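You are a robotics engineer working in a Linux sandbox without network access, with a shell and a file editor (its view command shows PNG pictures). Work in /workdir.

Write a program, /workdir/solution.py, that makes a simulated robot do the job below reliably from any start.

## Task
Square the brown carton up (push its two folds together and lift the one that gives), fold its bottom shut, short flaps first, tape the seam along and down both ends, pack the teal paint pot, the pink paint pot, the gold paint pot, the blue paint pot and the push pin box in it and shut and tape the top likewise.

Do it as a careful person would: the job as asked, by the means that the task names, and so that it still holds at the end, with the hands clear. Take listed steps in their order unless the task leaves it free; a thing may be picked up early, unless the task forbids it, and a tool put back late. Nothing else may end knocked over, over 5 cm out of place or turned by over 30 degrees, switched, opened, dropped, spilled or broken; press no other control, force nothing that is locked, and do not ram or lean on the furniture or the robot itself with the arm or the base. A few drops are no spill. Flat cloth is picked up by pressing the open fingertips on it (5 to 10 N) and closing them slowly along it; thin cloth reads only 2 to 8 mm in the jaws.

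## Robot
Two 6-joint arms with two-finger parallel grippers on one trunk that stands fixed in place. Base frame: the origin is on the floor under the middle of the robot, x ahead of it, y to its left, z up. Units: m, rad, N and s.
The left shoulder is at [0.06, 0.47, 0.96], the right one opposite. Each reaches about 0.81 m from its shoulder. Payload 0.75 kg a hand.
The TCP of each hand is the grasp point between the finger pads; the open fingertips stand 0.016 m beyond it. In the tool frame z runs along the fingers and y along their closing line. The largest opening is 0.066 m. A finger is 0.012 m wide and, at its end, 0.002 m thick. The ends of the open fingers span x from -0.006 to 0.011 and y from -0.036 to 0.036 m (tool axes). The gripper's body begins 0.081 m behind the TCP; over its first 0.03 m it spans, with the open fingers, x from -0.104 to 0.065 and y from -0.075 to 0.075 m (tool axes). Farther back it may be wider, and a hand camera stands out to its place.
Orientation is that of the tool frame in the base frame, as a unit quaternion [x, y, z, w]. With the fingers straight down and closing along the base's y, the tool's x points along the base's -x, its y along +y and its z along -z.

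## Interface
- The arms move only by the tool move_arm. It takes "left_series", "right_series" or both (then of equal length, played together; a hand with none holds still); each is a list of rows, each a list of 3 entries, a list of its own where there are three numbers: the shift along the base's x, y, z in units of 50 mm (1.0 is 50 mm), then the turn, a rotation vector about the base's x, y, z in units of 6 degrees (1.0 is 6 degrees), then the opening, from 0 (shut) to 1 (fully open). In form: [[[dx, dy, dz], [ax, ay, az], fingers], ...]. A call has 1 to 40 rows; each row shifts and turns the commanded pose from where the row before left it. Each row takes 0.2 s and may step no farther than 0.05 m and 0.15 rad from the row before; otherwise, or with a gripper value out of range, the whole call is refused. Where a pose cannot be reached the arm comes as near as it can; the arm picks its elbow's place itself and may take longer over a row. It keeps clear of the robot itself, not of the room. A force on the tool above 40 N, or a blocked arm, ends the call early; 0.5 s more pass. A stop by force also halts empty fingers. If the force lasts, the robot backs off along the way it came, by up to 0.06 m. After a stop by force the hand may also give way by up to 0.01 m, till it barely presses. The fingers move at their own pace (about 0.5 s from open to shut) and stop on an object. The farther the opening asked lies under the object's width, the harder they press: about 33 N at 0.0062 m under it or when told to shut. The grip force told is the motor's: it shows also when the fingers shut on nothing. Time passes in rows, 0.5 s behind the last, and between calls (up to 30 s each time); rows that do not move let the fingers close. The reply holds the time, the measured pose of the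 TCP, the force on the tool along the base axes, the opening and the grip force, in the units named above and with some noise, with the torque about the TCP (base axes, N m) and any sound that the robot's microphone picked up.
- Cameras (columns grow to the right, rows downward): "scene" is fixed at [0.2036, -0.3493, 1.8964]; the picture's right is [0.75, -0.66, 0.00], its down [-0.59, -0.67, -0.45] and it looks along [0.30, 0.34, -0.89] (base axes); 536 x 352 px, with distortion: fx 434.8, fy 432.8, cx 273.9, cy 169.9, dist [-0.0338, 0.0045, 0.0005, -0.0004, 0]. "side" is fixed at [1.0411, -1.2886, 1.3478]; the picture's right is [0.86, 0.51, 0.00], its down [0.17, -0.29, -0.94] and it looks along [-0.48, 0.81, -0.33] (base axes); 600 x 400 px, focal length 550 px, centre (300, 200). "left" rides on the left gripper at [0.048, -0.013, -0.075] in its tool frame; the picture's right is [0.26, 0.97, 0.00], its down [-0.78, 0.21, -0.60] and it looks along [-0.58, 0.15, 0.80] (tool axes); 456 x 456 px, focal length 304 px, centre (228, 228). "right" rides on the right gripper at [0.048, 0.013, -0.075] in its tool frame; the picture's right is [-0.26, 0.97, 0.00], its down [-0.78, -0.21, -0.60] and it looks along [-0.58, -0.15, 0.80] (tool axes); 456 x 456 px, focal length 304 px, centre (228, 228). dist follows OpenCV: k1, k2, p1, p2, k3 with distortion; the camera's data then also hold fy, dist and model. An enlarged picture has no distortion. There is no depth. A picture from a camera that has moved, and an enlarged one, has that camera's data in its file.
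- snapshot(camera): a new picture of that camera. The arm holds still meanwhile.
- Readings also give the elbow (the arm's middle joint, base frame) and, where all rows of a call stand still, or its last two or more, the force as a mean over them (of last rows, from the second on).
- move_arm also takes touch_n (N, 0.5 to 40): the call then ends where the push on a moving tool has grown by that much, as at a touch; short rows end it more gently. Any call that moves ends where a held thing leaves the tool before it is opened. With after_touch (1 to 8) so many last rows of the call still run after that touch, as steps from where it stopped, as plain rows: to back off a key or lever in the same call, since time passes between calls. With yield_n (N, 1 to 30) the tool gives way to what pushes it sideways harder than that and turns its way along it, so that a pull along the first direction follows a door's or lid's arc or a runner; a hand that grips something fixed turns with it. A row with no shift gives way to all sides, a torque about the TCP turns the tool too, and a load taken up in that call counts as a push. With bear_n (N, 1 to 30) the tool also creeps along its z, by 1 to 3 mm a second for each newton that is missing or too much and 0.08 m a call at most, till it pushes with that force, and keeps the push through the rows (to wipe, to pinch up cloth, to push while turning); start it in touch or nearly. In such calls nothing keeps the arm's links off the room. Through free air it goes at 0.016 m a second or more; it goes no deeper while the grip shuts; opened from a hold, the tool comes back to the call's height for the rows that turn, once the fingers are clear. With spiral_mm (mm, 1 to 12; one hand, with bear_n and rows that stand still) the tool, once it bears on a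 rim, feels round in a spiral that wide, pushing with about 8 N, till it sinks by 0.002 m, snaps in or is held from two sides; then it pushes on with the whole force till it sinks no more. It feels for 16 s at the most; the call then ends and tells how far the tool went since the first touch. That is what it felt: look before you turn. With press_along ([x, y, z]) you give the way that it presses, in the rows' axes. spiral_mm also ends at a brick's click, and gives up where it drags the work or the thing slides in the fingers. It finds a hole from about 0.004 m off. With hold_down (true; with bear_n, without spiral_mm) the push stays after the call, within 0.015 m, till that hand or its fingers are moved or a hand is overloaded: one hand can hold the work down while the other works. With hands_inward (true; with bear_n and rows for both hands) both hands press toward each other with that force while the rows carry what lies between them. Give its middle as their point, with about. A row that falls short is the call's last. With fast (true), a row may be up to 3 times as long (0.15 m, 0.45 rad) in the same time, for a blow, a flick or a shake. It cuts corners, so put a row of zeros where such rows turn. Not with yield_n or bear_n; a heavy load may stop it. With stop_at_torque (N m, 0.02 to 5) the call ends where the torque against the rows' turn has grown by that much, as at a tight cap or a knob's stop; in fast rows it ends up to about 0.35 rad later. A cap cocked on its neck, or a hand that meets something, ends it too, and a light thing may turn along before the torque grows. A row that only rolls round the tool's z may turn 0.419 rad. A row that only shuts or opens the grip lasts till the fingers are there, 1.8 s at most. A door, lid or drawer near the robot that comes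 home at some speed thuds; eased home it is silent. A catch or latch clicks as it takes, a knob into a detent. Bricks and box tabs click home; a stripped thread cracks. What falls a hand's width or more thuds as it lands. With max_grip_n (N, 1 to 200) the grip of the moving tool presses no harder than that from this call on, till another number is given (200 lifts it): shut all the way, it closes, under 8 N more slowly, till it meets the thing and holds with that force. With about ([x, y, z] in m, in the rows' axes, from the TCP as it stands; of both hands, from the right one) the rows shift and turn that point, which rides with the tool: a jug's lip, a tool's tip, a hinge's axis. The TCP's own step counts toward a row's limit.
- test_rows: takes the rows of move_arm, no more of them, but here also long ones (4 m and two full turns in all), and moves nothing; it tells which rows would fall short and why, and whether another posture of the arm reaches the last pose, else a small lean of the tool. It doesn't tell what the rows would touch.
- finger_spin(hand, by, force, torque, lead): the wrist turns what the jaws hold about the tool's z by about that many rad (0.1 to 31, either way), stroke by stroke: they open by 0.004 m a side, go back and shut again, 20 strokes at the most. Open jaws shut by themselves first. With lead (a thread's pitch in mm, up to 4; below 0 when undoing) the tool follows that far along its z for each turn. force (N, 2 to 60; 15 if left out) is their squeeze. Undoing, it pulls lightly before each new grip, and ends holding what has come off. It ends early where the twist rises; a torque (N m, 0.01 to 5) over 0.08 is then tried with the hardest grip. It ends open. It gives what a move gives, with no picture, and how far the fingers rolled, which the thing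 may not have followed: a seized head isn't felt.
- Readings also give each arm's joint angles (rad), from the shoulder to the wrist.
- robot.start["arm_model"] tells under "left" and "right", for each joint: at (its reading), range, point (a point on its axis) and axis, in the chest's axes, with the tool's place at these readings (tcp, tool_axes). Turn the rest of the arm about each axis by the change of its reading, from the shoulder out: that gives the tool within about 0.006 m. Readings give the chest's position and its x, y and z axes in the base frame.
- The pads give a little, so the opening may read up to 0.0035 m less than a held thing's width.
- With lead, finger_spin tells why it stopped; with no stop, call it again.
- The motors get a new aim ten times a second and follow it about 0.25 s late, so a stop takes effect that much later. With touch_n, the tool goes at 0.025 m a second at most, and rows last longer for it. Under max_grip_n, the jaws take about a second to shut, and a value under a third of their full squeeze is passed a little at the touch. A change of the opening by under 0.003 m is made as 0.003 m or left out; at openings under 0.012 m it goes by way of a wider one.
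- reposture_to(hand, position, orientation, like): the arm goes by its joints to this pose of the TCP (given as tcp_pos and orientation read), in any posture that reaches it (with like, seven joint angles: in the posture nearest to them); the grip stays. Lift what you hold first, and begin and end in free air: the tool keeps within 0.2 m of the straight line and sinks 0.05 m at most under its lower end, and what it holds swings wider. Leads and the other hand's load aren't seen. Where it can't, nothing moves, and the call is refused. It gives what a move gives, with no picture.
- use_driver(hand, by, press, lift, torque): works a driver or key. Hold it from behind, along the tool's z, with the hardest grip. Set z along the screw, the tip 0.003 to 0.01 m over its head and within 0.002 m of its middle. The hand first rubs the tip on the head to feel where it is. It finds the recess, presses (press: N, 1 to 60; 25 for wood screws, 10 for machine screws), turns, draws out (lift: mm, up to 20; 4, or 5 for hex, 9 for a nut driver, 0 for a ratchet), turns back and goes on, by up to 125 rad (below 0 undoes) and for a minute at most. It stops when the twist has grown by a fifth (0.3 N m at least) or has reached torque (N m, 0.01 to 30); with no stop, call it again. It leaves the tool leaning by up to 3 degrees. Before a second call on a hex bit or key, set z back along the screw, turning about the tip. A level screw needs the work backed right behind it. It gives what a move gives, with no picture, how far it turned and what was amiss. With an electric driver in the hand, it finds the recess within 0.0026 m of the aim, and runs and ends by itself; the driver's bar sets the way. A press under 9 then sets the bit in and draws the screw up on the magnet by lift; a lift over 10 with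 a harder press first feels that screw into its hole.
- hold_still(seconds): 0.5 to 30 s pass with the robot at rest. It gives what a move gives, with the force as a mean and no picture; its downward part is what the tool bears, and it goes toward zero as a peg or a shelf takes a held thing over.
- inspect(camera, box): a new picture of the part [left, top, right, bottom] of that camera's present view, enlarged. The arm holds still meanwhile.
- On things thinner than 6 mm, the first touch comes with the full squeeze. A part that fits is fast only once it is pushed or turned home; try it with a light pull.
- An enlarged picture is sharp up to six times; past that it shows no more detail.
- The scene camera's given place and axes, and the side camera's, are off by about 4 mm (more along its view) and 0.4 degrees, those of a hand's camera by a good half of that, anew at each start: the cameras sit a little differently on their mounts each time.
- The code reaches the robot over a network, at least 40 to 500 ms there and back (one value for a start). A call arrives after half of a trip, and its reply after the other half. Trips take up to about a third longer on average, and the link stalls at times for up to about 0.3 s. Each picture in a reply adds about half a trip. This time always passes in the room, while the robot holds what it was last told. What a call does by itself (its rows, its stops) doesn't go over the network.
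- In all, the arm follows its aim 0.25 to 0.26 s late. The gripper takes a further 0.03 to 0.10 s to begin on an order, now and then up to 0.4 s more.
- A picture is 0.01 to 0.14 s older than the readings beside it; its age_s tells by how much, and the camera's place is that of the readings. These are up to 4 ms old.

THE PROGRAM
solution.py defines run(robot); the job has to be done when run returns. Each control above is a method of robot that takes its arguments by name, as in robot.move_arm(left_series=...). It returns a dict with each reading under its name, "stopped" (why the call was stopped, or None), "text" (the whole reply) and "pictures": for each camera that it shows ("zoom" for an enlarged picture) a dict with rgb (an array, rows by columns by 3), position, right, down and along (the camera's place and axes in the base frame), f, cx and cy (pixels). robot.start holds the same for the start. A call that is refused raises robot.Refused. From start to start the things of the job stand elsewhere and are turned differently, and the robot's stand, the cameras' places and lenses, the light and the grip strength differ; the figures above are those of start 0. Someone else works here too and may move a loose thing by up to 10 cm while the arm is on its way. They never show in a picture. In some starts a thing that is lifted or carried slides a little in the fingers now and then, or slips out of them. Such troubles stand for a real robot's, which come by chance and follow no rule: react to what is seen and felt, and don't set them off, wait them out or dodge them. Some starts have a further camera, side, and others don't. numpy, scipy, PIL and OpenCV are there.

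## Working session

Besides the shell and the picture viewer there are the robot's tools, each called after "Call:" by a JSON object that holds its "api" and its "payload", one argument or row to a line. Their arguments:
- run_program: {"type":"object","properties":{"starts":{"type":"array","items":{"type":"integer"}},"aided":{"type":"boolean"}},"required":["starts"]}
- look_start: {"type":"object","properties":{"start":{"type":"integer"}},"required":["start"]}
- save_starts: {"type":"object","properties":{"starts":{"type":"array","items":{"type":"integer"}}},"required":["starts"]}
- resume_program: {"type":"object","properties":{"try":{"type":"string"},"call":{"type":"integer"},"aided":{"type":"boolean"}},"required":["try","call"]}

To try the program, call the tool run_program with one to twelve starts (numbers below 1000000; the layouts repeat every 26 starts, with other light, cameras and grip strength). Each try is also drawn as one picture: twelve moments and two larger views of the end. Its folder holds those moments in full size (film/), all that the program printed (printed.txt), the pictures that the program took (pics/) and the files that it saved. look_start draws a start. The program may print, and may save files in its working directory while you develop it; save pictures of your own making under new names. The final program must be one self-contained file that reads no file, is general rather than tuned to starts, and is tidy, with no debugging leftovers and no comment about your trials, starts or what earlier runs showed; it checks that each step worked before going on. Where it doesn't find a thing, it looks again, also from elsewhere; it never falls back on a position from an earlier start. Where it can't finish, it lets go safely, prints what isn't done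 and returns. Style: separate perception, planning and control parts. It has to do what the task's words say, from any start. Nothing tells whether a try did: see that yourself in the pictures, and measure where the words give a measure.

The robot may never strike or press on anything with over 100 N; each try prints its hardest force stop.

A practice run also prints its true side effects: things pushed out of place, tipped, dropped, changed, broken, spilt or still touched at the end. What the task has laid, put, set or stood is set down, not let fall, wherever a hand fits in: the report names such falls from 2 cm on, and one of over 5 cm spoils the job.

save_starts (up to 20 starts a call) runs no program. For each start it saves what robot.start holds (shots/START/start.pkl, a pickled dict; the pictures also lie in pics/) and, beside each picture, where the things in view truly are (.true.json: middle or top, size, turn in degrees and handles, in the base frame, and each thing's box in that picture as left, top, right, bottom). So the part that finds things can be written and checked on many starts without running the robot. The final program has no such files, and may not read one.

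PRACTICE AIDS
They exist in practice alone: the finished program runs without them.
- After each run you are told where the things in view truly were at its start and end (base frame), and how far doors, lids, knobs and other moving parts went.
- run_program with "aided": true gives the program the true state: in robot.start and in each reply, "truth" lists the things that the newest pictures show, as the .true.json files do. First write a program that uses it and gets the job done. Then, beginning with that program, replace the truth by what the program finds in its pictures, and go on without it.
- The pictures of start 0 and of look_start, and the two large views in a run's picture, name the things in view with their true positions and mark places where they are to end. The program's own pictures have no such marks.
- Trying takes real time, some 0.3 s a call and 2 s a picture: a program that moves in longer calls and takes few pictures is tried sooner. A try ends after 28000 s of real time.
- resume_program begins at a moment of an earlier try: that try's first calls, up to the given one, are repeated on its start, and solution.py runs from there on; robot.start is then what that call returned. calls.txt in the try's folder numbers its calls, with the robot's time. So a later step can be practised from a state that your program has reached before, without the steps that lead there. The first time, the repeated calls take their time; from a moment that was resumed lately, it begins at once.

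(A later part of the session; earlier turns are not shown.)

```bash
cd /workdir; cat src/e_planning.py src/f_steps.py
```

```text
# ======================================================================================
# Planning: where an arm may go
# ======================================================================================

def between(start, end, step=0.02, step_angle=0.1):
    """Poses on the straight way from one pose (left out) to another."""
    gap = start.gap_to(end)
    count = max(1, math.ceil(max(np.linalg.norm(gap[:3]) / step, np.linalg.norm(gap[3:]) / step_angle) - 1e-6))
    return [start.moved(gap * (i + 1) / count) for i in range(count)]


def through(poses, step=0.02, step_angle=0.1):
    """Poses on the straight ways through a row of poses."""
    return [poses[0]] + [p for a, b in zip(poses, poses[1:]) for p in between(a, b, step, step_angle)]


def ball_gap(one, other):
    """The least distance between two sets of balls (middles, radii); the middles may have leading axes."""
    squares = ((one[0] ** 2).sum(-1)[..., :, None] + (other[0] ** 2).sum(-1)[..., None, :]
               - 2 * one[0] @ np.swapaxes(other[0], -1, -2))
    return (np.sqrt(np.maximum(squares, 0)) - one[1][:, None] - other[1]).min((-1, -2))


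class World:
    """What is known of the table and the things on it."""

    def __init__(self):
        self.table, self.things = USUAL_TABLE, {}

    def __getitem__(self, name):
        return self.things[name]

    def put(self, thing):
        self.things[thing.name] = thing
        return thing

    def boxes(self, *without):
        table = Box.between("table", Pose(), (0.1, -1, self.table - 0.2), (1.2, 1, self.table))
        return [DECK, table] + [box for name, thing in self.things.items() if name not in without
                                for box in thing.boxes() if box.name not in without]


class Room:
    """What one arm, with its opening and its load, has to keep clear of.

    The fingers and the load may meet the boxes whose names are in `touching`.
    """

    def __init__(self, linkage, opening, boxes, other_arm=None, load=NO_LOAD, touching=()):
        self.linkage, self.opening, self.load, self.other_arm = linkage, opening, load, other_arm
        self.boxes = Boxes(boxes)
        self.touched = np.array([box.name in touching for box in self.boxes.list], bool)

    def carrying(self, load):
        room = copy.copy(self)
        room.load = load
        return room

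    def balls(self, q):
        return self.linkage.balls(q, self.opening, self.load)

    def clearance(self, q):
        """The least gap at each set of joint readings."""
        middles, radii = self.balls(q)
        gaps = self.boxes.distance(middles) - radii[:, None]
        gaps[..., :FINGER_BALLS + len(self.load), self.touched] = np.inf
        least = gaps.min((-1, -2))
        hand, upper = FINGER_BALLS + len(self.load) + len(PALM_BALLS), len(UPPER_ARM_BALLS)
        least = np.minimum(least, ball_gap((middles[..., :hand, :], radii[:hand]), (middles[..., -upper:, :], radii[-upper:])))
        if self.other_arm is not None:
            least = np.minimum(least, ball_gap((middles, radii), self.other_arm) - 0.005)
        return least


class Route:
    """A search for a clear way between two sets of joint angles."""

    WEIGHT = vec(1.0, 1.0, 0.8, 0.45, 0.45, 0.3)

    def __init__(self, room, start, goal, margin=0.035):
        self.room, self.start, self.goal, self.margin = room, start, goal, margin
        self.ends = [(q, float(room.clearance(q)) - 0.002) for q in (start, goal)]
        self.random = np.random.default_rng(0)

    @staticmethod
    def span(a, b):
        return np.linalg.norm((a - b) * Route.WEIGHT, axis=-1)

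    def is_clear(self, a, b):
        """Near the two ends less than the full margin will do, as they may lie close to things."""
        q = np.linspace(a, b, int(self.span(a, b) / 0.035) + 2)
        needed = np.minimum.reduce([np.full(len(q), self.margin)] + [gap + 0.06 * self.span(q, end) for end, gap in self.ends])
        return all(np.all(self.room.clearance(q[k::3]) >= needed[k::3]) for k in range(min(3, len(q))))

    def find(self):
        if self.is_clear(self.start, self.goal):
            return [self.start, self.goal]
        trees = [[(self.start, None)], [(self.goal, None)]]
        low = np.maximum(np.minimum(self.start, self.goal) - 0.7, SAFE_LOW)
        high = np.minimum(np.maximum(self.start, self.goal) + 0.7, SAFE_HIGH)
        for attempt in range(1500):
            growing, waiting = trees[attempt % 2], trees[1 - attempt % 2]
            if not self.grow(growing, self.random.uniform(low, high), self.random.uniform(0.08, 0.5)):
                continue
            if self.grow(waiting, growing[-1][0], np.inf):
                return self.shortened(self.branch(trees[0])[::-1] + self.branch(trees[1])[1:])
        raise Trouble("no clear way for the arm")

    def grow(self, tree, toward, longest):
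        spans = self.span(np.array([q for q, _ in tree]), toward)
        near = int(spans.argmin())
        q = tree[near][0] + (toward - tree[near][0]) * min(1, longest / max(spans[near], 1e-9))
        clear = self.is_clear(tree[near][0], q)
        if clear:
            tree.append((q, near))
        return clear

    @staticmethod
    def branch(tree):
        out, at = [], len(tree) - 1
        while at is not None:
            out.append(tree[at][0])
            at = tree[at][1]
        return out

    def shortened(self, way):
        for _ in range(2):
            way = [way[0]] + [q for a, b in zip(way, way[1:]) for q in np.linspace(a, b, 4)[1:]]
            short, at = [way[0]], 0
            while at < len(way) - 1:
                at = next((k for k in range(len(way) - 1, at + 1, -1) if self.is_clear(way[at], way[k])), at + 1)
                short.append(way[at])
            way = short[::-1]
        return way


AS_GIVEN = (Pose(),)
EITHER_ROLL = (Pose(-EX * 0.003), Pose(EX * 0.003, turn_about(2, np.pi)))    # the fingertips lie a little off the TCP


def ranked_ways(room, ways, start, least, rolls, count):
    """Of some ways (cost, poses), those that the arm can follow with most room at least cost: (score, poses), best first.

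    Each is tried with each roll of the tool; one that begins near the joint readings `start` is preferred.
    """
    ranked = []
    for (cost, poses), roll in itertools.product(sorted(ways, key=lambda way: way[0]), rolls):
        bar = ranked[-1][0] if len(ranked) == count else -np.inf
        if 2 - cost <= bar:
            break
        way = [pose @ roll for pose in poses]
        q = room.linkage.track(way)
        if q is not None:
            q = room.linkage.track(through(way, 0.025, 0.2))
        if q is None:
            continue
        score = min(joint_margin(q).min() / 0.25, 1) - cost - 0.15 * min(Route.span(start, q[0]), 1)
        gap = room.clearance(q).min() if score + 1 > bar else -np.inf
        if gap >= least:
            ranked = sorted(ranked + [(score + min(gap / 0.02, 1), way)], key=lambda entry: -entry[0])[:count]
    return ranked


def best_way(room, ways, start, least=0.003, rolls=EITHER_ROLL):
    return next((way for _, way in ranked_ways(room, ways, start, least, rolls, 1)), None)


def best_pair(rooms, ways, starts, least=0.003, rolls=EITHER_ROLL):
    """Like best_way, for two arms that follow their ways together and have to keep apart."""
    options = [[(score, way, room.balls(room.linkage.joints(way))) for score, way in ranked_ways(room, own, start, least, rolls, 64)]
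               for room, own, start in zip(rooms, ways, starts)]
    best, top = None, -np.inf
    for one, other in itertools.product(*options):
        gap = ball_gap(one[2], other[2]).min() if one[0] + other[0] + 1 > top else -np.inf
        if gap > 0.012 and one[0] + other[0] + min(gap / 0.03, 1) > top:
            best, top = (one[1], other[1]), one[0] + other[0] + min(gap / 0.03, 1)
    return best


def filling(boxes):
    """Balls (x, y, z, radius) that fill boxes."""
    balls = []
    for box in boxes:
        radius = np.clip(box.half.min(), 0.008, 0.014)
        inset = np.maximum(box.half - radius, 0)
        points = np.array(list(itertools.product(*(np.linspace(-h, h, math.ceil(h / radius * 0.9) + 1) for h in inset))))
        if box.drum:
            points[:, :2] /= np.maximum(np.linalg.norm(points[:, :2], axis=1, keepdims=True) / inset[0], 1)
        balls += [(*point, radius) for point in box.pose(points)]
    return np.array(balls)


def viewpoints(room, mount, point, distance, count, lean=0.55, axis=-UP, seed=0):
    """Joint readings, drawn at random, at which a hand's camera has a point well in view."""
    random = np.random.default_rng(seed)
    poses = []
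    for _ in range(count):
        aside = random.normal(size=3)
        along = unit(axis + (aside - axis * (aside @ axis)) * lean)
        camera = Pose(point - along * distance * random.uniform(0.88, 1.12), tool_axes(along, random.normal(size=3)) @ turn((-0.33, 0, 0)))
        poses.append(camera @ mount.inverse())
    q = room.linkage.joints(poses)
    q = q[joint_margin(q) > 0.08]
    return q[room.clearance(q) > 0.04] if len(q) else q


def spread_out(q, count, start):
    """So many of the joint readings, as unlike each other as can be, in a short order from the start."""
    chosen = [q[np.abs(q[:, 3]).argmax()]]
    while len(chosen) < count:
        chosen.append(q[np.min([np.linalg.norm((q - c) * (2, 1, 1, 1, 1, 0.4), axis=1) for c in chosen], 0).argmax()])
    return min(itertools.permutations(chosen), key=lambda order: np.abs(np.diff([start, *order], axis=0)).max(1).sum())


# ======================================================================================
# Planning: the hands' ways for each step
# ======================================================================================

FLAT_PLACE = (0.445, 0.10, rad(-96))        # x, y and yaw of the carton while it is squared,
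STAND_PLACE = (0.42, -0.02, rad(-90))       # while it is stood up or turned over,
FOLD_PLACE = (0.405, -0.02, rad(-58))       # while its first flaps are folded,
WORK_PLACE = (0.41, -0.05, rad(-35))        # and while it is shut and taped
WORK_SPACE = [cuboid((0.2, -0.21, 0), (0.62, 0.27, 1)), cuboid((0.38, -0.25, 0), (0.54, 0.34, 1)), drum(*WORK_PLACE[:2], 0.2, 0, 1)]
SQUARING = np.radians([2, 8, 16, 28, 42, 56, 70, 86])
HUNG_CORNER = rad(35)
ROLLED = rad(58)
FOLD_OPENING, RAISE_OPENING, PINCH_OPENING, ROLL_OPENING = 0.046, 0.056, 0.04, 0.03


def leaning(toward, angle):
    """The way down, leant toward a level direction."""
    return -UP * math.cos(angle) + toward * math.sin(angle)


def fingertips(point, axes):
    """The tool's pose with the middle of its fingertips at a point."""
    return Pose(point - axes[:, 2] * FINGERTIP, axes)


def backed(pose, by):
    return pose.shifted(-pose.R[:, 2] * by)


def pokes(leans=(0, 15, 30)):
    """Orientations of the tool for pressing down with shut fingers, each with its cost."""
    for lean in leans:
        for azimuth, roll in itertools.product(degrees(0, 360, 45) if lean else (0,), degrees(0, 180, 45)):
            yield lean / 60, tool_axes(leaning(heading(azimuth), rad(lean)), heading(roll))


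def grasp_ways(thing, lean):
    """Ways to take a pot or the pin box by its sides, with the fingers leant by so much."""
    height = 0.022 if thing.name == PINS else 0.030
    for azimuth in thing.pose.yaw + (vec(-90, 90) * rad(1) if thing.name == PINS else degrees(0, 360, 15)):
        grip = Pose(thing.pose.p + UP * height, tool_axes(leaning(heading(azimuth), lean), heading(azimuth + np.pi / 2)))
        yield 0, [backed(grip, 0.075), grip]


def free_spots(thing, hand, obstacles, keep_clear):
    """Places on the table, nearest first, where a thing is out of the way and can be taken from straight above."""
    spots = level_grid((0.33, -0.62), (0.62, 0.62), thing.pose.p[2], 0.025).reshape(-1, 3)
    middles = spots + UP * 0.02
    reach = np.linalg.norm((spots - SHOULDER[hand])[:, :2], axis=1)
    spots = spots[(reach < 0.56) & (Boxes(obstacles).distance(middles).min(1) > 0.075)
                  & (Boxes(keep_clear).distance(middles).min(1) > 0.05)]
    return spots[np.linalg.norm(spots - thing.pose.p, axis=1).argsort()]


def shifting_ways(thing, grip, spots, obstacles):
    """Ways to carry a thing from where it is gripped to one of some spots: just clear of the table where they are free."""
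    lines = thing.pose.p + UP * 0.02 + (spots - thing.pose.p) * np.linspace(0.2, 1, 12)[:, None, None]
    free = Boxes(obstacles).distance(lines).min((0, 2)) > 0.04
    for lift, chosen in ((0.009, spots[free][:25]), (0.048, spots[:10])):
        for spot, angle in itertools.product(chosen, np.radians((0, -35, 35, -70, 70))):
            end = grip.turned(UP * angle, thing.pose.p).shifted(spot - thing.pose.p)
            cost = np.linalg.norm(spot - thing.pose.p) * 4 + abs(angle) / 4 + lift * 30
            yield cost, [grip.shifted(UP * lift), end.shifted(UP * lift), end, backed(end, 0.06)]


def sliding_ways(carton, goal, hand):
    """Ways to press on the flat carton and to take it along to its goal."""
    start = carton.wall_frame("front")
    spot = vec(-0.055 if hand == "left" else 0.2, BOARD, 0)
    gap = start.gap_to(goal.wall_frame("front"))
    for cost, axes in pokes():
        poses = [fingertips(start.moved(gap * share)(spot), axes) for share in np.linspace(0, 1, 5)]
        yield cost, [poses[0].shifted(UP * 0.1)] + poses + [poses[-1].shifted(UP * 0.05)]


def fold_way(carton, hand, slant):
    """A hand's way at its fold of the flat carton: above it, beside it, then against it at each angle of SQUARING."""
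    front = carton.wall_frame("front")
    across, foot = front.R[:, 0], front.p - UP * BOARD
    inward, poses = across if hand == "left" else -across, []
    for corner in SQUARING:
        if hand == "left":
            tilt, fold = max(rad(11), corner - rad(38)), foot - across * (HALF_LENGTH + BOARD * math.sin(corner))
        else:
            tilt, fold = slant, foot + across * (HALF_LENGTH + 0.151 * math.cos(corner) + BOARD * math.sin(corner))
            fold = fold + UP * max(0.151 * math.sin(corner) - 0.008, 0)
        tip = fold - inward * 0.006 * math.cos(tilt) + UP * 0.006 * math.sin(tilt)
        poses.append(fingertips(tip, tool_axes(leaning(inward, tilt), np.cross(UP, inward))))
    beside = poses[0].shifted(-inward * 0.008)
    return [beside.shifted(UP * 0.09), beside] + poses


def raising_ways(carton):
    """Ways to pinch the lying carton's upper bottom flap, to let the carton hang level and to stand it up."""
    flap = carton.flap_frame("back", BOTTOM, 0)
    hung = standing_carton(*STAND_PLACE, carton.wall_frame("front").p[2] - BOARD, HUNG_CORNER).flap_frame("back", BOTTOM, 0)
    for pitch, yaw in itertools.product((38, 42, 46, 50), (20, 28, 36)):
        grip = Pose((0.03, 0, 0.054), turn_about(1, -rad(yaw)) @ tool_axes(-UP, EY))
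        pinch = (flap @ grip).turned(flap.R[:, 0] * rad(pitch))
        end, inward = hung @ grip, hung.R[:, 1]
        lift = UP * 0.17 + level(end.p - pinch.p) * 0.4
        yield pitch / 30 + yaw / 150, [backed(pinch, 0.05), pinch, (flap @ grip).shifted(lift),
                                       end.shifted(UP * 0.05 + inward * 0.035), end.shifted(UP * 0.016 + inward * 0.035), end, backed(end, 0.07)]


def carried(carton, place, bends):
    """The carton's states as it is lifted, bent to some corner angles, carried to a place (x, y, yaw) and set down."""
    states = [carton] + [carton.changed(corner=corner) for corner in bends]
    shift, angle = level(vec(*place) - carton.pose.p), wrap(2 * (place[2] - carton.pose.yaw)) / 2
    states += [states[-1].slid(*(shift * share)[:2], angle * share) for share in np.linspace(0, 1, int(abs(angle) / 0.2) + 2)[1:]]
    return [carton] + [state.changed(state.pose.shifted(UP * 0.012)) for state in states] + states[-1:]


def wall_for(carton, walls, hand):
    """Of two opposite walls, the one on a hand's side."""
    return max(walls, key=lambda wall: carton.wall_frame(wall).p[1] * SHOULDER[hand][1])


def steering_ways(cartons, wall):
    """Ways to pinch a wall's upper flap and to lead the carton through a row of states."""
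    end = cartons[0].upper_end
    for lean, aside in itertools.product((0, 12, -12, 24, -24), (0, -0.04, 0.04) if wall in LONG_WALLS else (0,)):
        grip = Pose((aside, 0, end * 0.057), turn_about(1, rad(lean)) @ tool_axes(-UP * end, EY))
        poses = [carton.flap_frame(wall, end, 0) @ grip for carton in cartons]
        yield abs(lean) / 50 + abs(aside) * 5, [poses[0].shifted(UP * 0.07)] + poses + [poses[-1].shifted(UP * 0.055)]


def folding_angles(carton, walls, farthest):
    """The angles through which some upper flaps are pushed, from well before they are met."""
    side = np.sign(farthest)
    first = side * (min(side * carton.flaps[wall, carton.upper_end] for wall in walls) - rad(22))
    return np.linspace(first, farthest, int(abs(farthest - first) / 0.21) + 2)


def folding_ways(carton, wall, angles):
    """Ways for shut fingertips to push an upper flap through some angles, inward or outward; they begin above it."""
    end, side = carton.upper_end, np.sign(angles[-1] - angles[0])
    leans = (26, 12, 40) if side > 0 else (12, 0)
    levers = np.interp(angles, np.radians((0, 45, 90, 140)), (0.063, 0.06, 0.052, 0.042))
    along, inward = carton.flap_frame(wall, end, 0).R.T[:2]
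    flaps = [carton.flap_frame(wall, end, angle) for angle in angles]
    for lean, skew, roll in itertools.product(leans, (0, -8, 8, -16, 16, -28, 28), degrees(0, 180, 22.5)):
        poses = []
        for angle, flap, lever in zip(angles, flaps, levers):
            fingers = unit(leaning(inward, min(rad(lean), rad(156) - angle)) + along * math.tan(rad(skew)))
            axes = tool_axes(fingers, along) @ turn_about(2, roll)
            stand_off = BOARD / 2 + np.abs(flap.R[:, 1] @ axes) @ (0.006, 0.002, 0)
            poses.append(fingertips(flap((0, -side * stand_off, end * lever)), axes))
        yield abs(lean - leans[0]) / 60 + abs(skew) / 70, [poses[0].shifted(UP * 0.06)] + poses


def folding_pushes(carton, wall, angles):
    """The ways to push on a flap at each angle: across it, and toward its hinge too, which keeps the carton down."""
    end, side = carton.upper_end, np.sign(angles[-1] - angles[0])
    return [carton.flap_frame(wall, end, angle).R @ (0, side, -0.6 * end * max(math.cos(angle), 0)) for angle in angles]


def rolling_ways(carton, wall, angles):
    """Ways for the left hand to pinch an upper long flap by its near end, to roll it through some angles and to leave it."""
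    end, upright = carton.upper_end, carton.wall_frame(wall)
    near = np.sign(upright.R[:, 0] @ (SHOULDER["left"] - upright.p))
    for lean in (70, 65, 75, 60):
        fingers = -vec(near * math.sin(rad(lean)), 0, end * math.cos(rad(lean)))
        poses = [carton.flap_frame(wall, end, angle) @ Pose((near * 0.086, 0, end * 0.052), tool_axes(fingers, EY)) for angle in angles]
        yield abs(lean - 70) / 40, [backed(poses[0], 0.055)] + poses + [backed(poses[-1], 0.05)]


def holding_ways(carton, wall, steps):
    """Ways for open fingers to hold both short flaps down near a long wall for so many steps, and to leave them."""
    along, inward = carton.wall_frame(wall).R.T[:2]
    point = carton.pose.p - inward * 0.027 + UP * (SHORT_HINGE - 0.010)
    for lean, roll in itertools.product((0, -5, 5, -10), (0, -7, 7, -14, 14)):
        down = fingertips(point, tool_axes(leaning(inward, rad(lean)), along) @ turn_about(2, rad(roll)))
        yield abs(lean) / 40 + abs(roll) / 25, [backed(down, 0.075)] + [down] * steps + [backed(down, 0.075)]


GUN_GRIP, GUN_NOSE, GUN_CENTRE = vec(-0.046, -0.018, -0.014), vec(0.148, -0.018, -GUN_MIDDLE), vec(0.025, -0.01, 0)
GUN_TILT, GUN_OPENING, GUN_WEIGHT = rad(42), 0.054, 4.0
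ROLLER_PRESS, HOLD_DOWN = 9.0, 17.0


def on_its_nose(pose, angle):
    """The pose of the lying gun with its handle raised."""
    return pose.turned(pose.R[:, 1] * angle, pose(GUN_NOSE))


def raising_gun_ways(gun):
    """Ways to take the gun's handle from above and to raise it in an arc, the hand keeping its orientation."""
    for lean, pitch, yaw in itertools.product((0, 2, -2, 4, -4, 7, -7), (0, 6), (0, 4, -4)):
        axes = gun.pose.R @ turn(np.radians((lean, pitch, yaw))) @ np.diag([1, -1, -1])
        arc = [Pose(on_its_nose(gun.pose, angle)(GUN_GRIP), axes) for angle in np.linspace(0, GUN_TILT + rad(pitch), 8)]
        yield abs(lean) / 10 + pitch / 15 + abs(yaw) / 8, [arc[0].shifted(UP * 0.11)] + arc + [arc[-1].shifted(UP * 0.06)]


def lowering_gun_ways(place, hold):
    """The other way round, for the gun as it lies in the hand."""
    tool = hold.inverse()
    tilt, grip = math.asin(tool.R[0, 2]), vec(*tool.p[:2], max(tool.p[2], GUN_GRIP[2]))
    for yaw, pitch in itertools.product((0, 3, -3, 6, -6, 10, -10, 15, -15), (0, 6)):
        lying, angle = place.turned(UP * rad(yaw)), tilt + rad(pitch)
        landing = on_its_nose(lying, angle) @ tool
        arc = [Pose(on_its_nose(lying, part)(grip), landing.R) for part in np.linspace(angle, 0, 8)[1:]]
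        yield abs(yaw) / 15 + pitch / 15, [landing.shifted(UP * 0.07), landing] + arc + [arc[-1].shifted(UP * 0.11)]


class Seam:
    """The roller's way over the shut carton. A place on it is the length rolled from the middle toward the near end."""

    FLAT = HALF_LENGTH + BOARD
    BEND = ROLLER_RADIUS * np.pi / 2
    START, CAUGHT, END = -(FLAT + BEND + 0.05), -0.05, FLAT + BEND + 0.06

    def __init__(self, carton):
        yaw = WORK_PLACE[2] + wrap(2 * (carton.pose.yaw - WORK_PLACE[2])) / 2
        self.frame = Pose.on_level(*carton.pose.p + UP * (LONG_HINGE + BOARD / 2), yaw)

    def at(self, place):
        """The roller's middle, the way out of the carton and the way onward."""
        far, beyond = -np.sign(place), abs(place) - self.FLAT
        angle = far * np.clip(beyond / ROLLER_RADIUS, 0, np.pi / 2)
        outward, onward = vec(math.sin(angle), 0, math.cos(angle)), vec(-math.cos(angle), 0, math.sin(angle))
        touch = vec(far * min(abs(place), self.FLAT), 0, -max(beyond - self.BEND, 0))
        return self.frame(touch + outward * ROLLER_RADIUS), self.frame.R @ outward, self.frame.R @ onward

    def nearest(self, point):
        x, _, z = self.frame.inverse()(point)
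        beyond = abs(x) - self.FLAT
        if z < min(beyond, 0):
            return -np.sign(x) * (self.FLAT + self.BEND - z)
        return -x if beyond < 0 else -np.sign(x) * (self.FLAT + ROLLER_RADIUS * math.atan2(beyond, z))

    def is_near_edge(self, place):
        return self.FLAT - 0.016 < abs(place) < self.FLAT + self.BEND + 0.012

    def gun_at(self, place, off=0.0, pitch=None):
        """The gun's pose, so far off the carton. It hangs nose down at first and trails its roller more and more."""
        if pitch is None:
            pitch = rad(np.interp(place, (-0.12, -0.04, 0.05, 0.1, 0.12), (0, -4, -29, -52, -62)))
        middle, outward, _ = self.at(place)
        axes = self.frame.R @ turn_about(1, pitch) @ np.array([(0, 1, 0), (0, 0, -1), (-1, 0, 0)])
        return Pose(middle + outward * off - axes @ ROLLER, axes)


def astride_ways(seam):
    """Ways for the open fingers to press both long flaps shut near the near end."""
    along, across, _ = seam.frame.R.T
    for lean, spot in itertools.product((25, 32, 18), (0.055, 0.065, 0.075)):
        down = fingertips(seam.frame((-spot, 0, 0)), tool_axes(leaning(along, rad(lean)), across))
        yield abs(lean - 25) / 40 + spot * 15, [down.shifted(UP * 0.075), down]


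def side_hold_ways(seam):
    """Ways for the shut fingers to hold the carton down beside the tape."""
    along, across, _ = seam.frame.R.T
    for lean, skew, roll in itertools.product((40, 48, 32), (25, 0, 45), degrees(0, 180, 30)):
        toward = along * math.sin(rad(skew)) - across * math.cos(rad(skew))
        down = fingertips(seam.frame((0, 0.06, 0.002)), tool_axes(leaning(toward, rad(lean)), along) @ turn_about(2, roll))
        yield abs(lean - 40) / 40 + abs(skew - 25) / 80, [down.shifted(UP * 0.05), down]
```

```bash
cd /workdir; cat src/g_control.py src/h_worker.py src/i_items.py
```

```text
# ======================================================================================
# Control: moving the arms and taking pictures
# ======================================================================================

FRICTION = vec(0.0052, 0.0108, 0.0075, 0.0022, 0.0017, 0.006)     # how far each joint trails its command
SOFTNESS = vec(0.010, 0.005, 0.005, 0.017, 0.012, 0.02)           # how far each joint gives, in rad per N m
ROW_SHIFT, ROW_TURN = 0.05, rad(6)
NO_PUSH = np.zeros(3)


class Blocked(Trouble):
    """A move ended early."""


def camera_pose(picture):
    return Pose(picture["position"], np.column_stack([picture["right"], picture["down"], picture["along"]]))


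class Arm:
    """One arm: its readings, what it was last told, and how to tell it so that it gets where it should.

    `push` is the force that it is to exert at the point `contact` of the tool. `load` are the balls that fill
    what it holds, whose `weight` hangs at the point `centre`.
    """

    def __init__(self, hand, start):
        self.hand = hand
        self.nominal = self.linkage = Linkage(hand)
        self.read(start)
        self.mount = self.reading.inverse() @ camera_pose(start["pictures"][hand])
        self.opening = min(self.width, FULL_OPENING)
        self.unload()
        self.rest()

    def unload(self):
        self.load, self.weight, self.centre, self.contact = NO_LOAD, 0.0, np.zeros(3), UP * FINGERTIP

    def read(self, reply):
        side, self.angles = -1 if self.hand == "left" else 1, list(reply[self.hand + "_joint angles"])
        self.q = np.delete(self.angles, 2) * (side, 1, 1, side, 1, side)
        self.reading = Pose(reply[self.hand + "_tcp_pos"], Rotation.from_quat(reply[self.hand + "_orientation"]).as_matrix())
        self.width, self.force = reply[self.hand + "_width"], vec(*reply[self.hand + "_wrist_force"])

    def rest(self):
        """Makes the arm's present place its goal."""
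        self.goal, self.driven = self.q, self.q
        self.heading, self.bias, self.push = np.zeros(6), np.zeros(6), NO_PUSH
        self.aim = self.aims_for([self.q], NO_PUSH)[0]

    @property
    def pose(self):
        return self.linkage.pose(self.q)

    @property
    def target(self):
        return self.linkage.pose(self.goal)

    @property
    def balls(self):
        return self.linkage.balls(self.q, self.width, self.load)

    def missing(self, way):
        """How far the point of contact trails its goal along a way, and the force that would make up for that."""
        lag = (self.target(self.contact) - self.pose(self.contact)) @ unit(way)
        return lag, lag / (SOFTNESS @ self.linkage.torques(self.goal, unit(way), self.target(self.contact)) ** 2)

    def aims_for(self, track, push):
        """The poses to command along a joint track while the push changes evenly, allowing for sag and friction."""
        aims = []
        for self.goal, self.push in zip(track, np.linspace(self.push, push, len(track) + 1)[1:]):
            tool = self.nominal.pose(self.goal)
            torques = (self.nominal.torques(self.goal, self.push, tool(self.contact))
                       + self.nominal.torques(self.goal, UP * self.weight, tool(self.centre)))
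            driven = self.goal + SOFTNESS * torques
            self.heading, self.driven = np.clip(self.heading + (driven - self.driven) / 0.003, -1, 1), driven
            aims.append(self.nominal.pose(driven - self.nominal.sag(self.goal) + FRICTION * self.heading + self.bias))
        return aims

    def rows_for(self, aims):
        rows = []
        for aim in aims:
            gap, self.aim = self.aim.gap_to(aim), aim
            rows.append([(gap[:3] / ROW_SHIFT).tolist(), (gap[3:] / ROW_TURN).tolist(), self.opening / FULL_OPENING])
        return rows


class Rig:
    """The robot's two arms and its cameras."""

    def __init__(self, robot):
        self.robot, self.sounds = robot, []
        self.arms = {hand: Arm(hand, robot.start) for hand in HANDS}
        self.left, self.right = (self.arms[hand] for hand in HANDS)
        self.scene, self.scene_error, self.gains = robot.start["pictures"]["scene"], np.zeros(6), {}

    def other(self, arm):
        return self.left if arm is self.right else self.right

    def call(self, name, **arguments):
        try:
            reply = getattr(self.robot, name)(**arguments)
        except self.robot.Refused as refusal:
            raise Trouble(f"{name} was refused: {refusal}")
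        for arm in self.arms.values():
            if arm.hand + "_tcp_pos" in reply:
                arm.read(reply)
        self.sounds += [line for line in reply["text"].splitlines() if line.startswith("heard")]
        return reply

    def anchor(self):
        """Makes the robot's aims known, at the start and after a stop, by sending the arms to where they are."""
        for arm in self.arms.values():
            arm.rest()
            self.call("reposture_to", hand=arm.hand, position=arm.aim.p.tolist(), like=arm.angles,
                      orientation=Rotation.from_matrix(arm.aim.R).as_quat().tolist())

    def play(self, tracks, pushes=None, **options):
        """Plays joint tracks of equal length, one for each arm that moves, ending with the given pushes."""
        aims = {arm: [arm.aim] + arm.aims_for(track, (pushes or {}).get(arm, arm.push)) for arm, track in tracks.items()}
        rows = {arm: [] for arm in aims}
        for i in range(1, len(next(iter(aims.values())))):
            gaps = {arm: poses[i - 1].gap_to(poses[i]) for arm, poses in aims.items()}
            parts = max(len(between(poses[i - 1], poses[i], 0.048, 0.145)) for poses in aims.values())
            for arm, poses in aims.items():
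                rows[arm] += arm.rows_for([poses[i - 1].moved(gaps[arm] * (k + 1) / parts) for k in range(parts)])
        for first in range(0, len(next(iter(rows.values()))), 40):
            reply = self.call("move_arm", **{arm.hand + "_series": r[first:first + 40] for arm, r in rows.items()}, **options)
            short = [f"{key}: {value}" for key, value in reply.items() if "out of reach" in key]
            if reply["stopped"] or short:
                self.anchor()
                raise Blocked(reply["stopped"] or short[0])

    def follow(self, ways, step=0.015, step_angle=0.08, pushes=None):
        """Moves arms together on straight ways through their poses, of which each has equally many."""
        ways = {arm: [arm.target] + list(poses) for arm, poses in ways.items()}
        fine = {arm: [] for arm in ways}
        for i in range(1, len(next(iter(ways.values())))):
            parts = max(len(between(poses[i - 1], poses[i], step, step_angle)) for poses in ways.values())
            for arm, poses in ways.items():
                gap = poses[i - 1].gap_to(poses[i])
                fine[arm] += [poses[i - 1].moved(gap * (k + 1) / parts) for k in range(parts)]
        tracks = {arm: arm.linkage.joints(poses) for arm, poses in fine.items()}
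        for arm, track in tracks.items():
            if not (joint_margin(track).min() > -0.035 and np.abs(np.diff([arm.goal, *track], axis=0)).max() < 2.5):
                raise Trouble(f"the {arm.hand} arm cannot follow that way")
        self.play(tracks, pushes)

    def shift(self, arm, by, step=0.015):
        self.follow({arm: [arm.target.shifted(by)]}, step)

    def press(self, pushes, rows=4):
        """Changes the arms' pushes where they stand."""
        self.play({arm: [arm.goal] * rows for arm in pushes}, pushes)

    def bear(self, pushes, farthest=0.03):
        """Lets arms go on along their pushes until they truly exert them. Gives how far each went."""
        starts = {arm: arm.target.p for arm in pushes}
        self.press(pushes)
        for _ in range(8):
            ahead = {arm: max((arm.pose.p - arm.target.p) @ unit(push), 0) for arm, push in pushes.items()}
            if max(ahead.values()) < 0.0015:
                break
            if any(np.linalg.norm(arm.target.p - start) > farthest for arm, start in starts.items()):
                raise Trouble("a hand met nothing to press on")
            self.follow({arm: [arm.target.shifted(unit(push) * ahead[arm])] for arm, push in pushes.items()}, 0.005)
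        return {arm: arm.target.p - start for arm, start in starts.items()}

    def drive(self, poses, ways, most):
        """Moves arms to poses against a resistance, pushing along some ways as hard as it takes. Gives the worst lag."""
        forces = {arm: np.linalg.norm(arm.push) for arm in poses}
        self.follow({arm: [pose] for arm, pose in poses.items()}, 0.006, pushes={arm: unit(ways[arm]) * forces[arm] for arm in poses})
        for _ in range(4):
            lacks = {arm: arm.missing(ways[arm]) for arm in poses}
            worst = max(abs(lag) for lag, _ in lacks.values())
            changed = {arm: np.clip(forces[arm] + 0.8 * lack, 0, most) for arm, (_, lack) in lacks.items()}
            if worst < 0.0035 or all(abs(changed[arm] - forces[arm]) < 0.5 for arm in poses):
                break
            forces = changed
            self.press({arm: unit(ways[arm]) * forces[arm] for arm in poses}, 3)
        return worst

    def settle(self, *arms, within=0.0015):
        """Corrects arms in free air until they are where they were sent."""
        for _ in range(3):
            gaps = {arm: arm.pose.gap_to(arm.target) * (1, 1, 1, 0.1, 0.1, 0.1) for arm in arms}
            off = [arm for arm in arms if np.abs(gaps[arm]).max() > within]
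            if not off:
                return
            for arm in off:
                error = arm.goal - arm.q
                arm.bias = np.clip(arm.bias + error * (error * arm.heading > 0), -0.03, 0.03)
                arm.heading = np.where(np.abs(error) > 0.002, np.sign(error), arm.heading)
            self.play({arm: [arm.goal] for arm in off})

    def grip(self, openings, force=200):
        """Opens or shuts grippers where they stand."""
        for arm, opening in openings.items():
            arm.opening = opening
        self.play({arm: [arm.goal] * 2 for arm in openings}, max_grip_n=force)

    def wait(self, seconds):
        self.call("hold_still", seconds=seconds)

    def view(self, camera, picture, pose):
        """A view in true colours, with the parts of the robot that may hide things in it."""
        middles, radii = (np.concatenate(part) for part in zip(*(arm.linkage.balls(arm.q, arm.width) for arm in self.arms.values())))
        apart = np.linalg.norm(middles - pose.p, axis=1) > radii + 0.012
        hiding = middles[apart], radii[apart]
        if self.gains.get(camera) is None:
            self.gains[camera] = white_balance(View(picture, pose, hiding))
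        return View(picture, pose, hiding, 1.0 if self.gains[camera] is None else self.gains[camera], 0.004 * (camera in HANDS))

    def hand_view(self, arm):
        picture = self.call("snapshot", camera=arm.hand)["pictures"][arm.hand]
        return self.view(arm.hand, picture, arm.pose @ arm.mount.moved(arm.linkage.camera_error))

    def scene_view(self, middle=None, radius=0.0):
        """The scene camera's whole picture, or an enlarged part round a point."""
        whole = View(self.scene, camera_pose(self.scene).moved(self.scene_error))
        low, high = np.zeros(2), whole.size
        if middle is not None:
            pixel, depth = whole.project(middle)
            reach = max(radius * whole.focal / depth, 30)
            low, high = np.clip(pixel - reach, 0, whole.size - 40), np.clip(pixel + reach, 40, whole.size)
        picture = self.call("inspect", camera="scene", box=[int(v) for v in (*low, *high)])["pictures"]["zoom"]
        return self.view("scene", picture, camera_pose(picture).moved(self.scene_error))


# ======================================================================================
# Control: getting about, and keeping track of things
# ======================================================================================

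TURNS = {CARTON: degrees(-60, 61, 5), GUN: degrees(-180, 180, 10), LEAFLET: degrees(-12, 13, 3), PINS: degrees(-90, 90, 12)}
TABLE_MIDDLE, TABLE_REACH = (0.53, 0.0), (0.31, 0.68)


class Worker:
    """Moves the arms clear of what is known, and keeps that knowledge up to date."""

    def __init__(self, robot):
        self.rig, self.world = Rig(robot), World()
        self.left, self.right = self.arms = self.rig.left, self.rig.right

    def room(self, arm, opening=None, touching=(), without=(), beside=None):
        """What an arm has to keep clear of; `beside` are the balls of the other arm, unless that is to be left out."""
        return Room(arm.linkage, max(arm.opening, arm.width) if opening is None else opening,
                    self.world.boxes(*without), beside, arm.load, touching)

    def plan(self, arm, ways, opening=None, touching=(), without=(), beside=None, least=0.003, rolls=EITHER_ROLL):
        """The best of some ways for an arm."""
        way = best_way(self.room(arm, opening, touching, without, beside), ways, arm.goal, least, rolls)
        if way is None:
            raise Trouble(f"the {arm.hand} hand has no way to go")
        return way

    def plan_both(self, ways, openings, touching=(), without=(), rolls=EITHER_ROLL):
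        """The best ways for the two arms to follow together; `ways(hand)` gives those to choose from."""
        rooms = [self.room(arm, opening, touching, without) for arm, opening in zip(self.arms, np.broadcast_to(openings, 2))]
        pair = best_pair(rooms, [ways(hand) for hand in HANDS], [arm.goal for arm in self.arms], rolls=rolls)
        if pair is None:
            raise Trouble("the two hands have no ways to go together")
        return dict(zip(self.arms, pair))

    def travel(self, arm, goal, opening=None):
        """Takes an arm through free air to joint readings or to a pose."""
        goal = arm.linkage.joints([goal])[0] if isinstance(goal, Pose) else goal
        if opening is not None:
            arm.opening = opening
        way = Route(self.room(arm, beside=self.rig.other(arm).balls), arm.goal, goal).find()
        track = [a + (b - a) * (1 - math.cos(t)) / 2 for a, b in zip(way, way[1:])
                 for t in np.linspace(0, np.pi, int(np.abs((b - a) * (1.3, 1.3, 1.3, 1, 1, 0.8)).max() / 0.08) + 4)[1:]]
        arm.bias = np.zeros(6)
        self.rig.play({arm: track}, {arm: NO_PUSH})

    def park(self, *arms):
        for arm in arms or self.arms:
            goal = arm.linkage.joints([Pose((0.3, math.copysign(0.62, SHOULDER[arm.hand][1]), 1.05), tool_axes(-UP, EY))])[0]
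            if np.abs(goal - arm.goal).max() > 0.05:
                self.travel(arm, goal)

    def glance(self, arm, point, distance=0.3, lean=0.4, axis=-UP, seed=0):
        """A view of a point from the nearest fit place of a hand's camera, or None."""
        q = viewpoints(self.room(arm, beside=self.rig.other(arm).balls), arm.mount, point, distance, 300, lean, axis, seed)
        if not len(q):
            return None
        self.travel(arm, q[Route.span(q, arm.goal).argmin()])
        return self.rig.hand_view(arm)

    def spot(self, view, name, middle=TABLE_MIDDLE, reach=TABLE_REACH):
        """Looks for a thing, lying as it was delivered, in a view. Gives whether it was found."""
        thing, match = locate(view, as_delivered(name, self.world.table), middle, reach, TURNS.get(name, (0,)))
        if match > (0.5 if name in (CARTON, LEAFLET) + POTS else 0.35):
            thing, fit = measure([view], thing, self.world.boxes(name), thing.slips(0.008, 0.08))
            if fit.share > 0.45 or name == LEAFLET:
                self.world.put(thing)
                return True
        return False

    def search(self, name):
        """Finds a thing with the scene camera, or else with the hands' cameras from above several parts of the table."""
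        if self.spot(self.rig.scene_view(), name):
            return
        side = self.world[name].pose.p[1] if name in self.world.things else -1 if name in (GUN,) + POTS[2:] else 1
        places = [vec(x, y, self.world.table) for x in (0.42, 0.62) for y in (-0.45, -0.18, 0.18, 0.45)]
        for place in sorted(places, key=lambda p: abs(p[1] - np.clip(side, -0.45, 0.45))):
            arm = self.left if place[1] > 0 else self.right
            view = self.glance(arm, place, 0.42, 0.25)
            if view is not None and self.spot(view, name, place[:2], (0.25, 0.25)):
                return
        raise Trouble(f"the {name} cannot be found")

    def survey(self):
        """Finds the carton, learns the arms' and cameras' errors on it, then finds everything else."""
        self.spot(self.rig.scene_view(), LEAFLET, (0.68, 0), (0.14, 0.3))
        self.rig.anchor()
        self.park()
        self.rig.gains.clear()
        for attempt in range(3):
            self.search(CARTON)
            if self.learn_errors(attempt):
                break
        else:
            raise Trouble("the cameras do not agree on the carton's place")
        view = self.rig.scene_view()
        self.spot(view, LEAFLET, (0.68, 0), (0.14, 0.3))
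        for name in [name for name in ITEMS + (GUN,) if not self.spot(view, name)]:
            self.search(name)

    def learn_errors(self, seed):
        carton, shots = self.world[CARTON], []
        for arm in self.arms:
            room = self.room(arm)
            places = viewpoints(room, arm.mount, carton.pose.p, 0.375, 600, seed=seed)
            places = places[room.balls(places)[0][..., 2].min(1) > self.world.table + 0.11]
            for q in spread_out(places, 5, arm.goal):
                self.travel(arm, q)
                shots.append((self.rig.hand_view(arm), arm.hand, arm.q, arm.mount))
            self.park(arm)
        (carton, table, scene_error, linkages), fit = calibrate(carton, self.world.table, self.rig.scene_view(carton.pose.p, 0.3), shots)
        print(f"calibrated: {fit.share:.0%} of {fit.seen} edge points agree")
        if fit.share < 0.75:
            return False
        self.world.table, self.rig.scene_error = table, scene_error
        self.world.put(carton)
        for arm in self.arms:
            arm.linkage = linkages[arm.hand]
        return True

    def look_again(self, name, *arms, corner=0.0, flaps=None, or_else=()):
        """Measures a thing anew with some hands' cameras from where they are, and finds it again if it has gone.

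        `corner` and `flaps` tell how far these may have changed on the carton; `or_else` are other states it may be in.
        """
        guesses, views = [self.world[name], *or_else], [self.rig.hand_view(arm) for arm in arms]
        place = guesses[0].pose.p
        if name == CARTON or not arms:
            views.append(self.rig.scene_view(place, 0.3))
        for attempt in range(3):
            if attempt == 2:
                self.park()
                views = [self.rig.scene_view(place, 0.4)]
            if attempt:
                turns = degrees(-40, 41, 10) if name not in POTS else (0,)
                guesses = [max((locate(view, guess, place[:2], (0.14, 0.14), turns) for view in views), key=lambda found: found[1])[0]
                           for guess in guesses]
            fits = [measure(views, guess, self.world.boxes(name), guess.slips(0.008, 0.08), corner, flaps) for guess in guesses]
            thing, fit = max(fits, key=lambda found: found[1].share)
            if fit.share > (0.7 if name == CARTON else 0.5) and fit.seen > 15:
                return self.world.put(thing)
        if name == CARTON:
            raise Trouble("the carton is not as it should be")
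        self.search(name)
        return self.world[name]

    def approach(self, name, plan, openings, **loose):
        """Brings hands to the beginnings of their ways to a thing, and gives the rest of these ways.

        `plan()` gives a way for each arm from what is known; it is asked again after a look from close by.
        """
        ways = plan()
        for _ in range(5):
            for (arm, way), opening in zip(ways.items(), np.broadcast_to(openings, 2)):
                self.travel(arm, way[0], float(opening))
            self.look_again(name, *ways, **loose)
            ways = plan()
            if all(Route.span(arm.goal, arm.linkage.joints(way[:1])[0]) < 0.12 for arm, way in ways.items()):
                self.rig.follow({arm: way[:1] for arm, way in ways.items()})
                self.rig.settle(*ways)
                return {arm: way[1:] for arm, way in ways.items()}
        raise Trouble(f"the {name} does not keep its place")


# ======================================================================================
# Control: handling the pots and the pin box
# ======================================================================================

ITEM_GRIP = 25


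class Handler(Worker):
    """Takes, carries and sets down the things that are to be packed."""

    def persist(self, what, done, attempt, tries=3):
        """Makes attempts at a step until it is done."""
        for _ in range(tries):
            if done():
                return
            try:
                attempt()
            except Trouble as trouble:
                print(f"trouble with {what}: {trouble}")
                self.back_off()
        if not done():
            raise Trouble(f"{what} did not work")

    def back_off(self):
        """Lets go, and takes the hands up and away."""
        self.rig.press({arm: NO_PUSH for arm in self.arms})
        self.rig.grip({arm: min(arm.width + 0.012, FULL_OPENING) for arm in self.arms})
        for arm in self.arms:
            arm.unload()
        self.park()

    def arm_for(self, name):
        return self.left if self.world[name].pose.p[1] > -0.03 else self.right

    def take(self, arm, name, grip):
        """Goes from above a thing to the pose `grip` and shuts the fingers on it."""
        self.rig.follow({arm: [grip]}, 0.012)
        self.rig.settle(arm)
        self.rig.grip({arm: 0}, ITEM_GRIP)
        hold = arm.pose.inverse() @ self.world[name].pose
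        hold.p[1] = 0
        arm.load = filling(Thing(name, hold).boxes())
        self.check_hold(arm, name)
        return hold

    @staticmethod
    def check_hold(arm, name):
        if not (0.016 < arm.width < 0.028 if name == GUN else 0.042 < arm.width < 0.056):
            raise Trouble(f"the {name} is not in the {arm.hand} hand")

    def shift_item(self, name, keep_clear):
        """Carries a thing, just clear of the table, to the nearest free spot outside some boxes."""
        arm, view = self.arm_for(name), self.rig.scene_view()

        def plan():
            thing, others = self.world[name], self.world.boxes(name)[2:]
            spots = free_spots(thing, arm.hand, others, keep_clear)
            spots = spots[bare_table(view, spots) | (np.linalg.norm(spots - thing.pose.p, axis=1) < 0.06)]
            room = self.room(arm, FULL_OPENING, ["table"], [name])
            for lean in degrees(0, 61, 12):
                down = best_way(room.carrying(NO_LOAD), grasp_ways(thing, lean), arm.goal)
                if down:
                    load = filling(thing.changed(down[-1].inverse() @ thing.pose).boxes())
                    away = best_way(room.carrying(load), shifting_ways(thing, down[-1], spots, others), arm.goal, rolls=AS_GIVEN)
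                    if away:
                        return {arm: down + away}
            raise Trouble(f"the {name} cannot be moved")

        grip, lifted, over, end, clear = self.approach(name, plan, FULL_OPENING)[arm]
        hold = self.take(arm, name, grip)
        self.rig.follow({arm: [lifted, over, end]})
        self.world.put(Thing(name, Pose.on_level(*(arm.pose @ hold).p[:2], self.world.table, (arm.pose @ hold).yaw)))
        self.rig.grip({arm: FULL_OPENING})
        arm.unload()
        self.rig.follow({arm: [clear]})
        self.look_again(name, arm)

    def clear_space(self, keep_clear):
        """Sets aside all things that stand within some boxes."""
        def outside(name):
            return Boxes(keep_clear).distance(self.world[name].pose.p + UP * 0.02).min() > 0.03

        for name in sorted(ITEMS, key=lambda name: -abs(self.world[name].pose.p[1])):
            self.persist(f"setting the {name} aside", lambda: outside(name), lambda: self.shift_item(name, keep_clear), 4)
```

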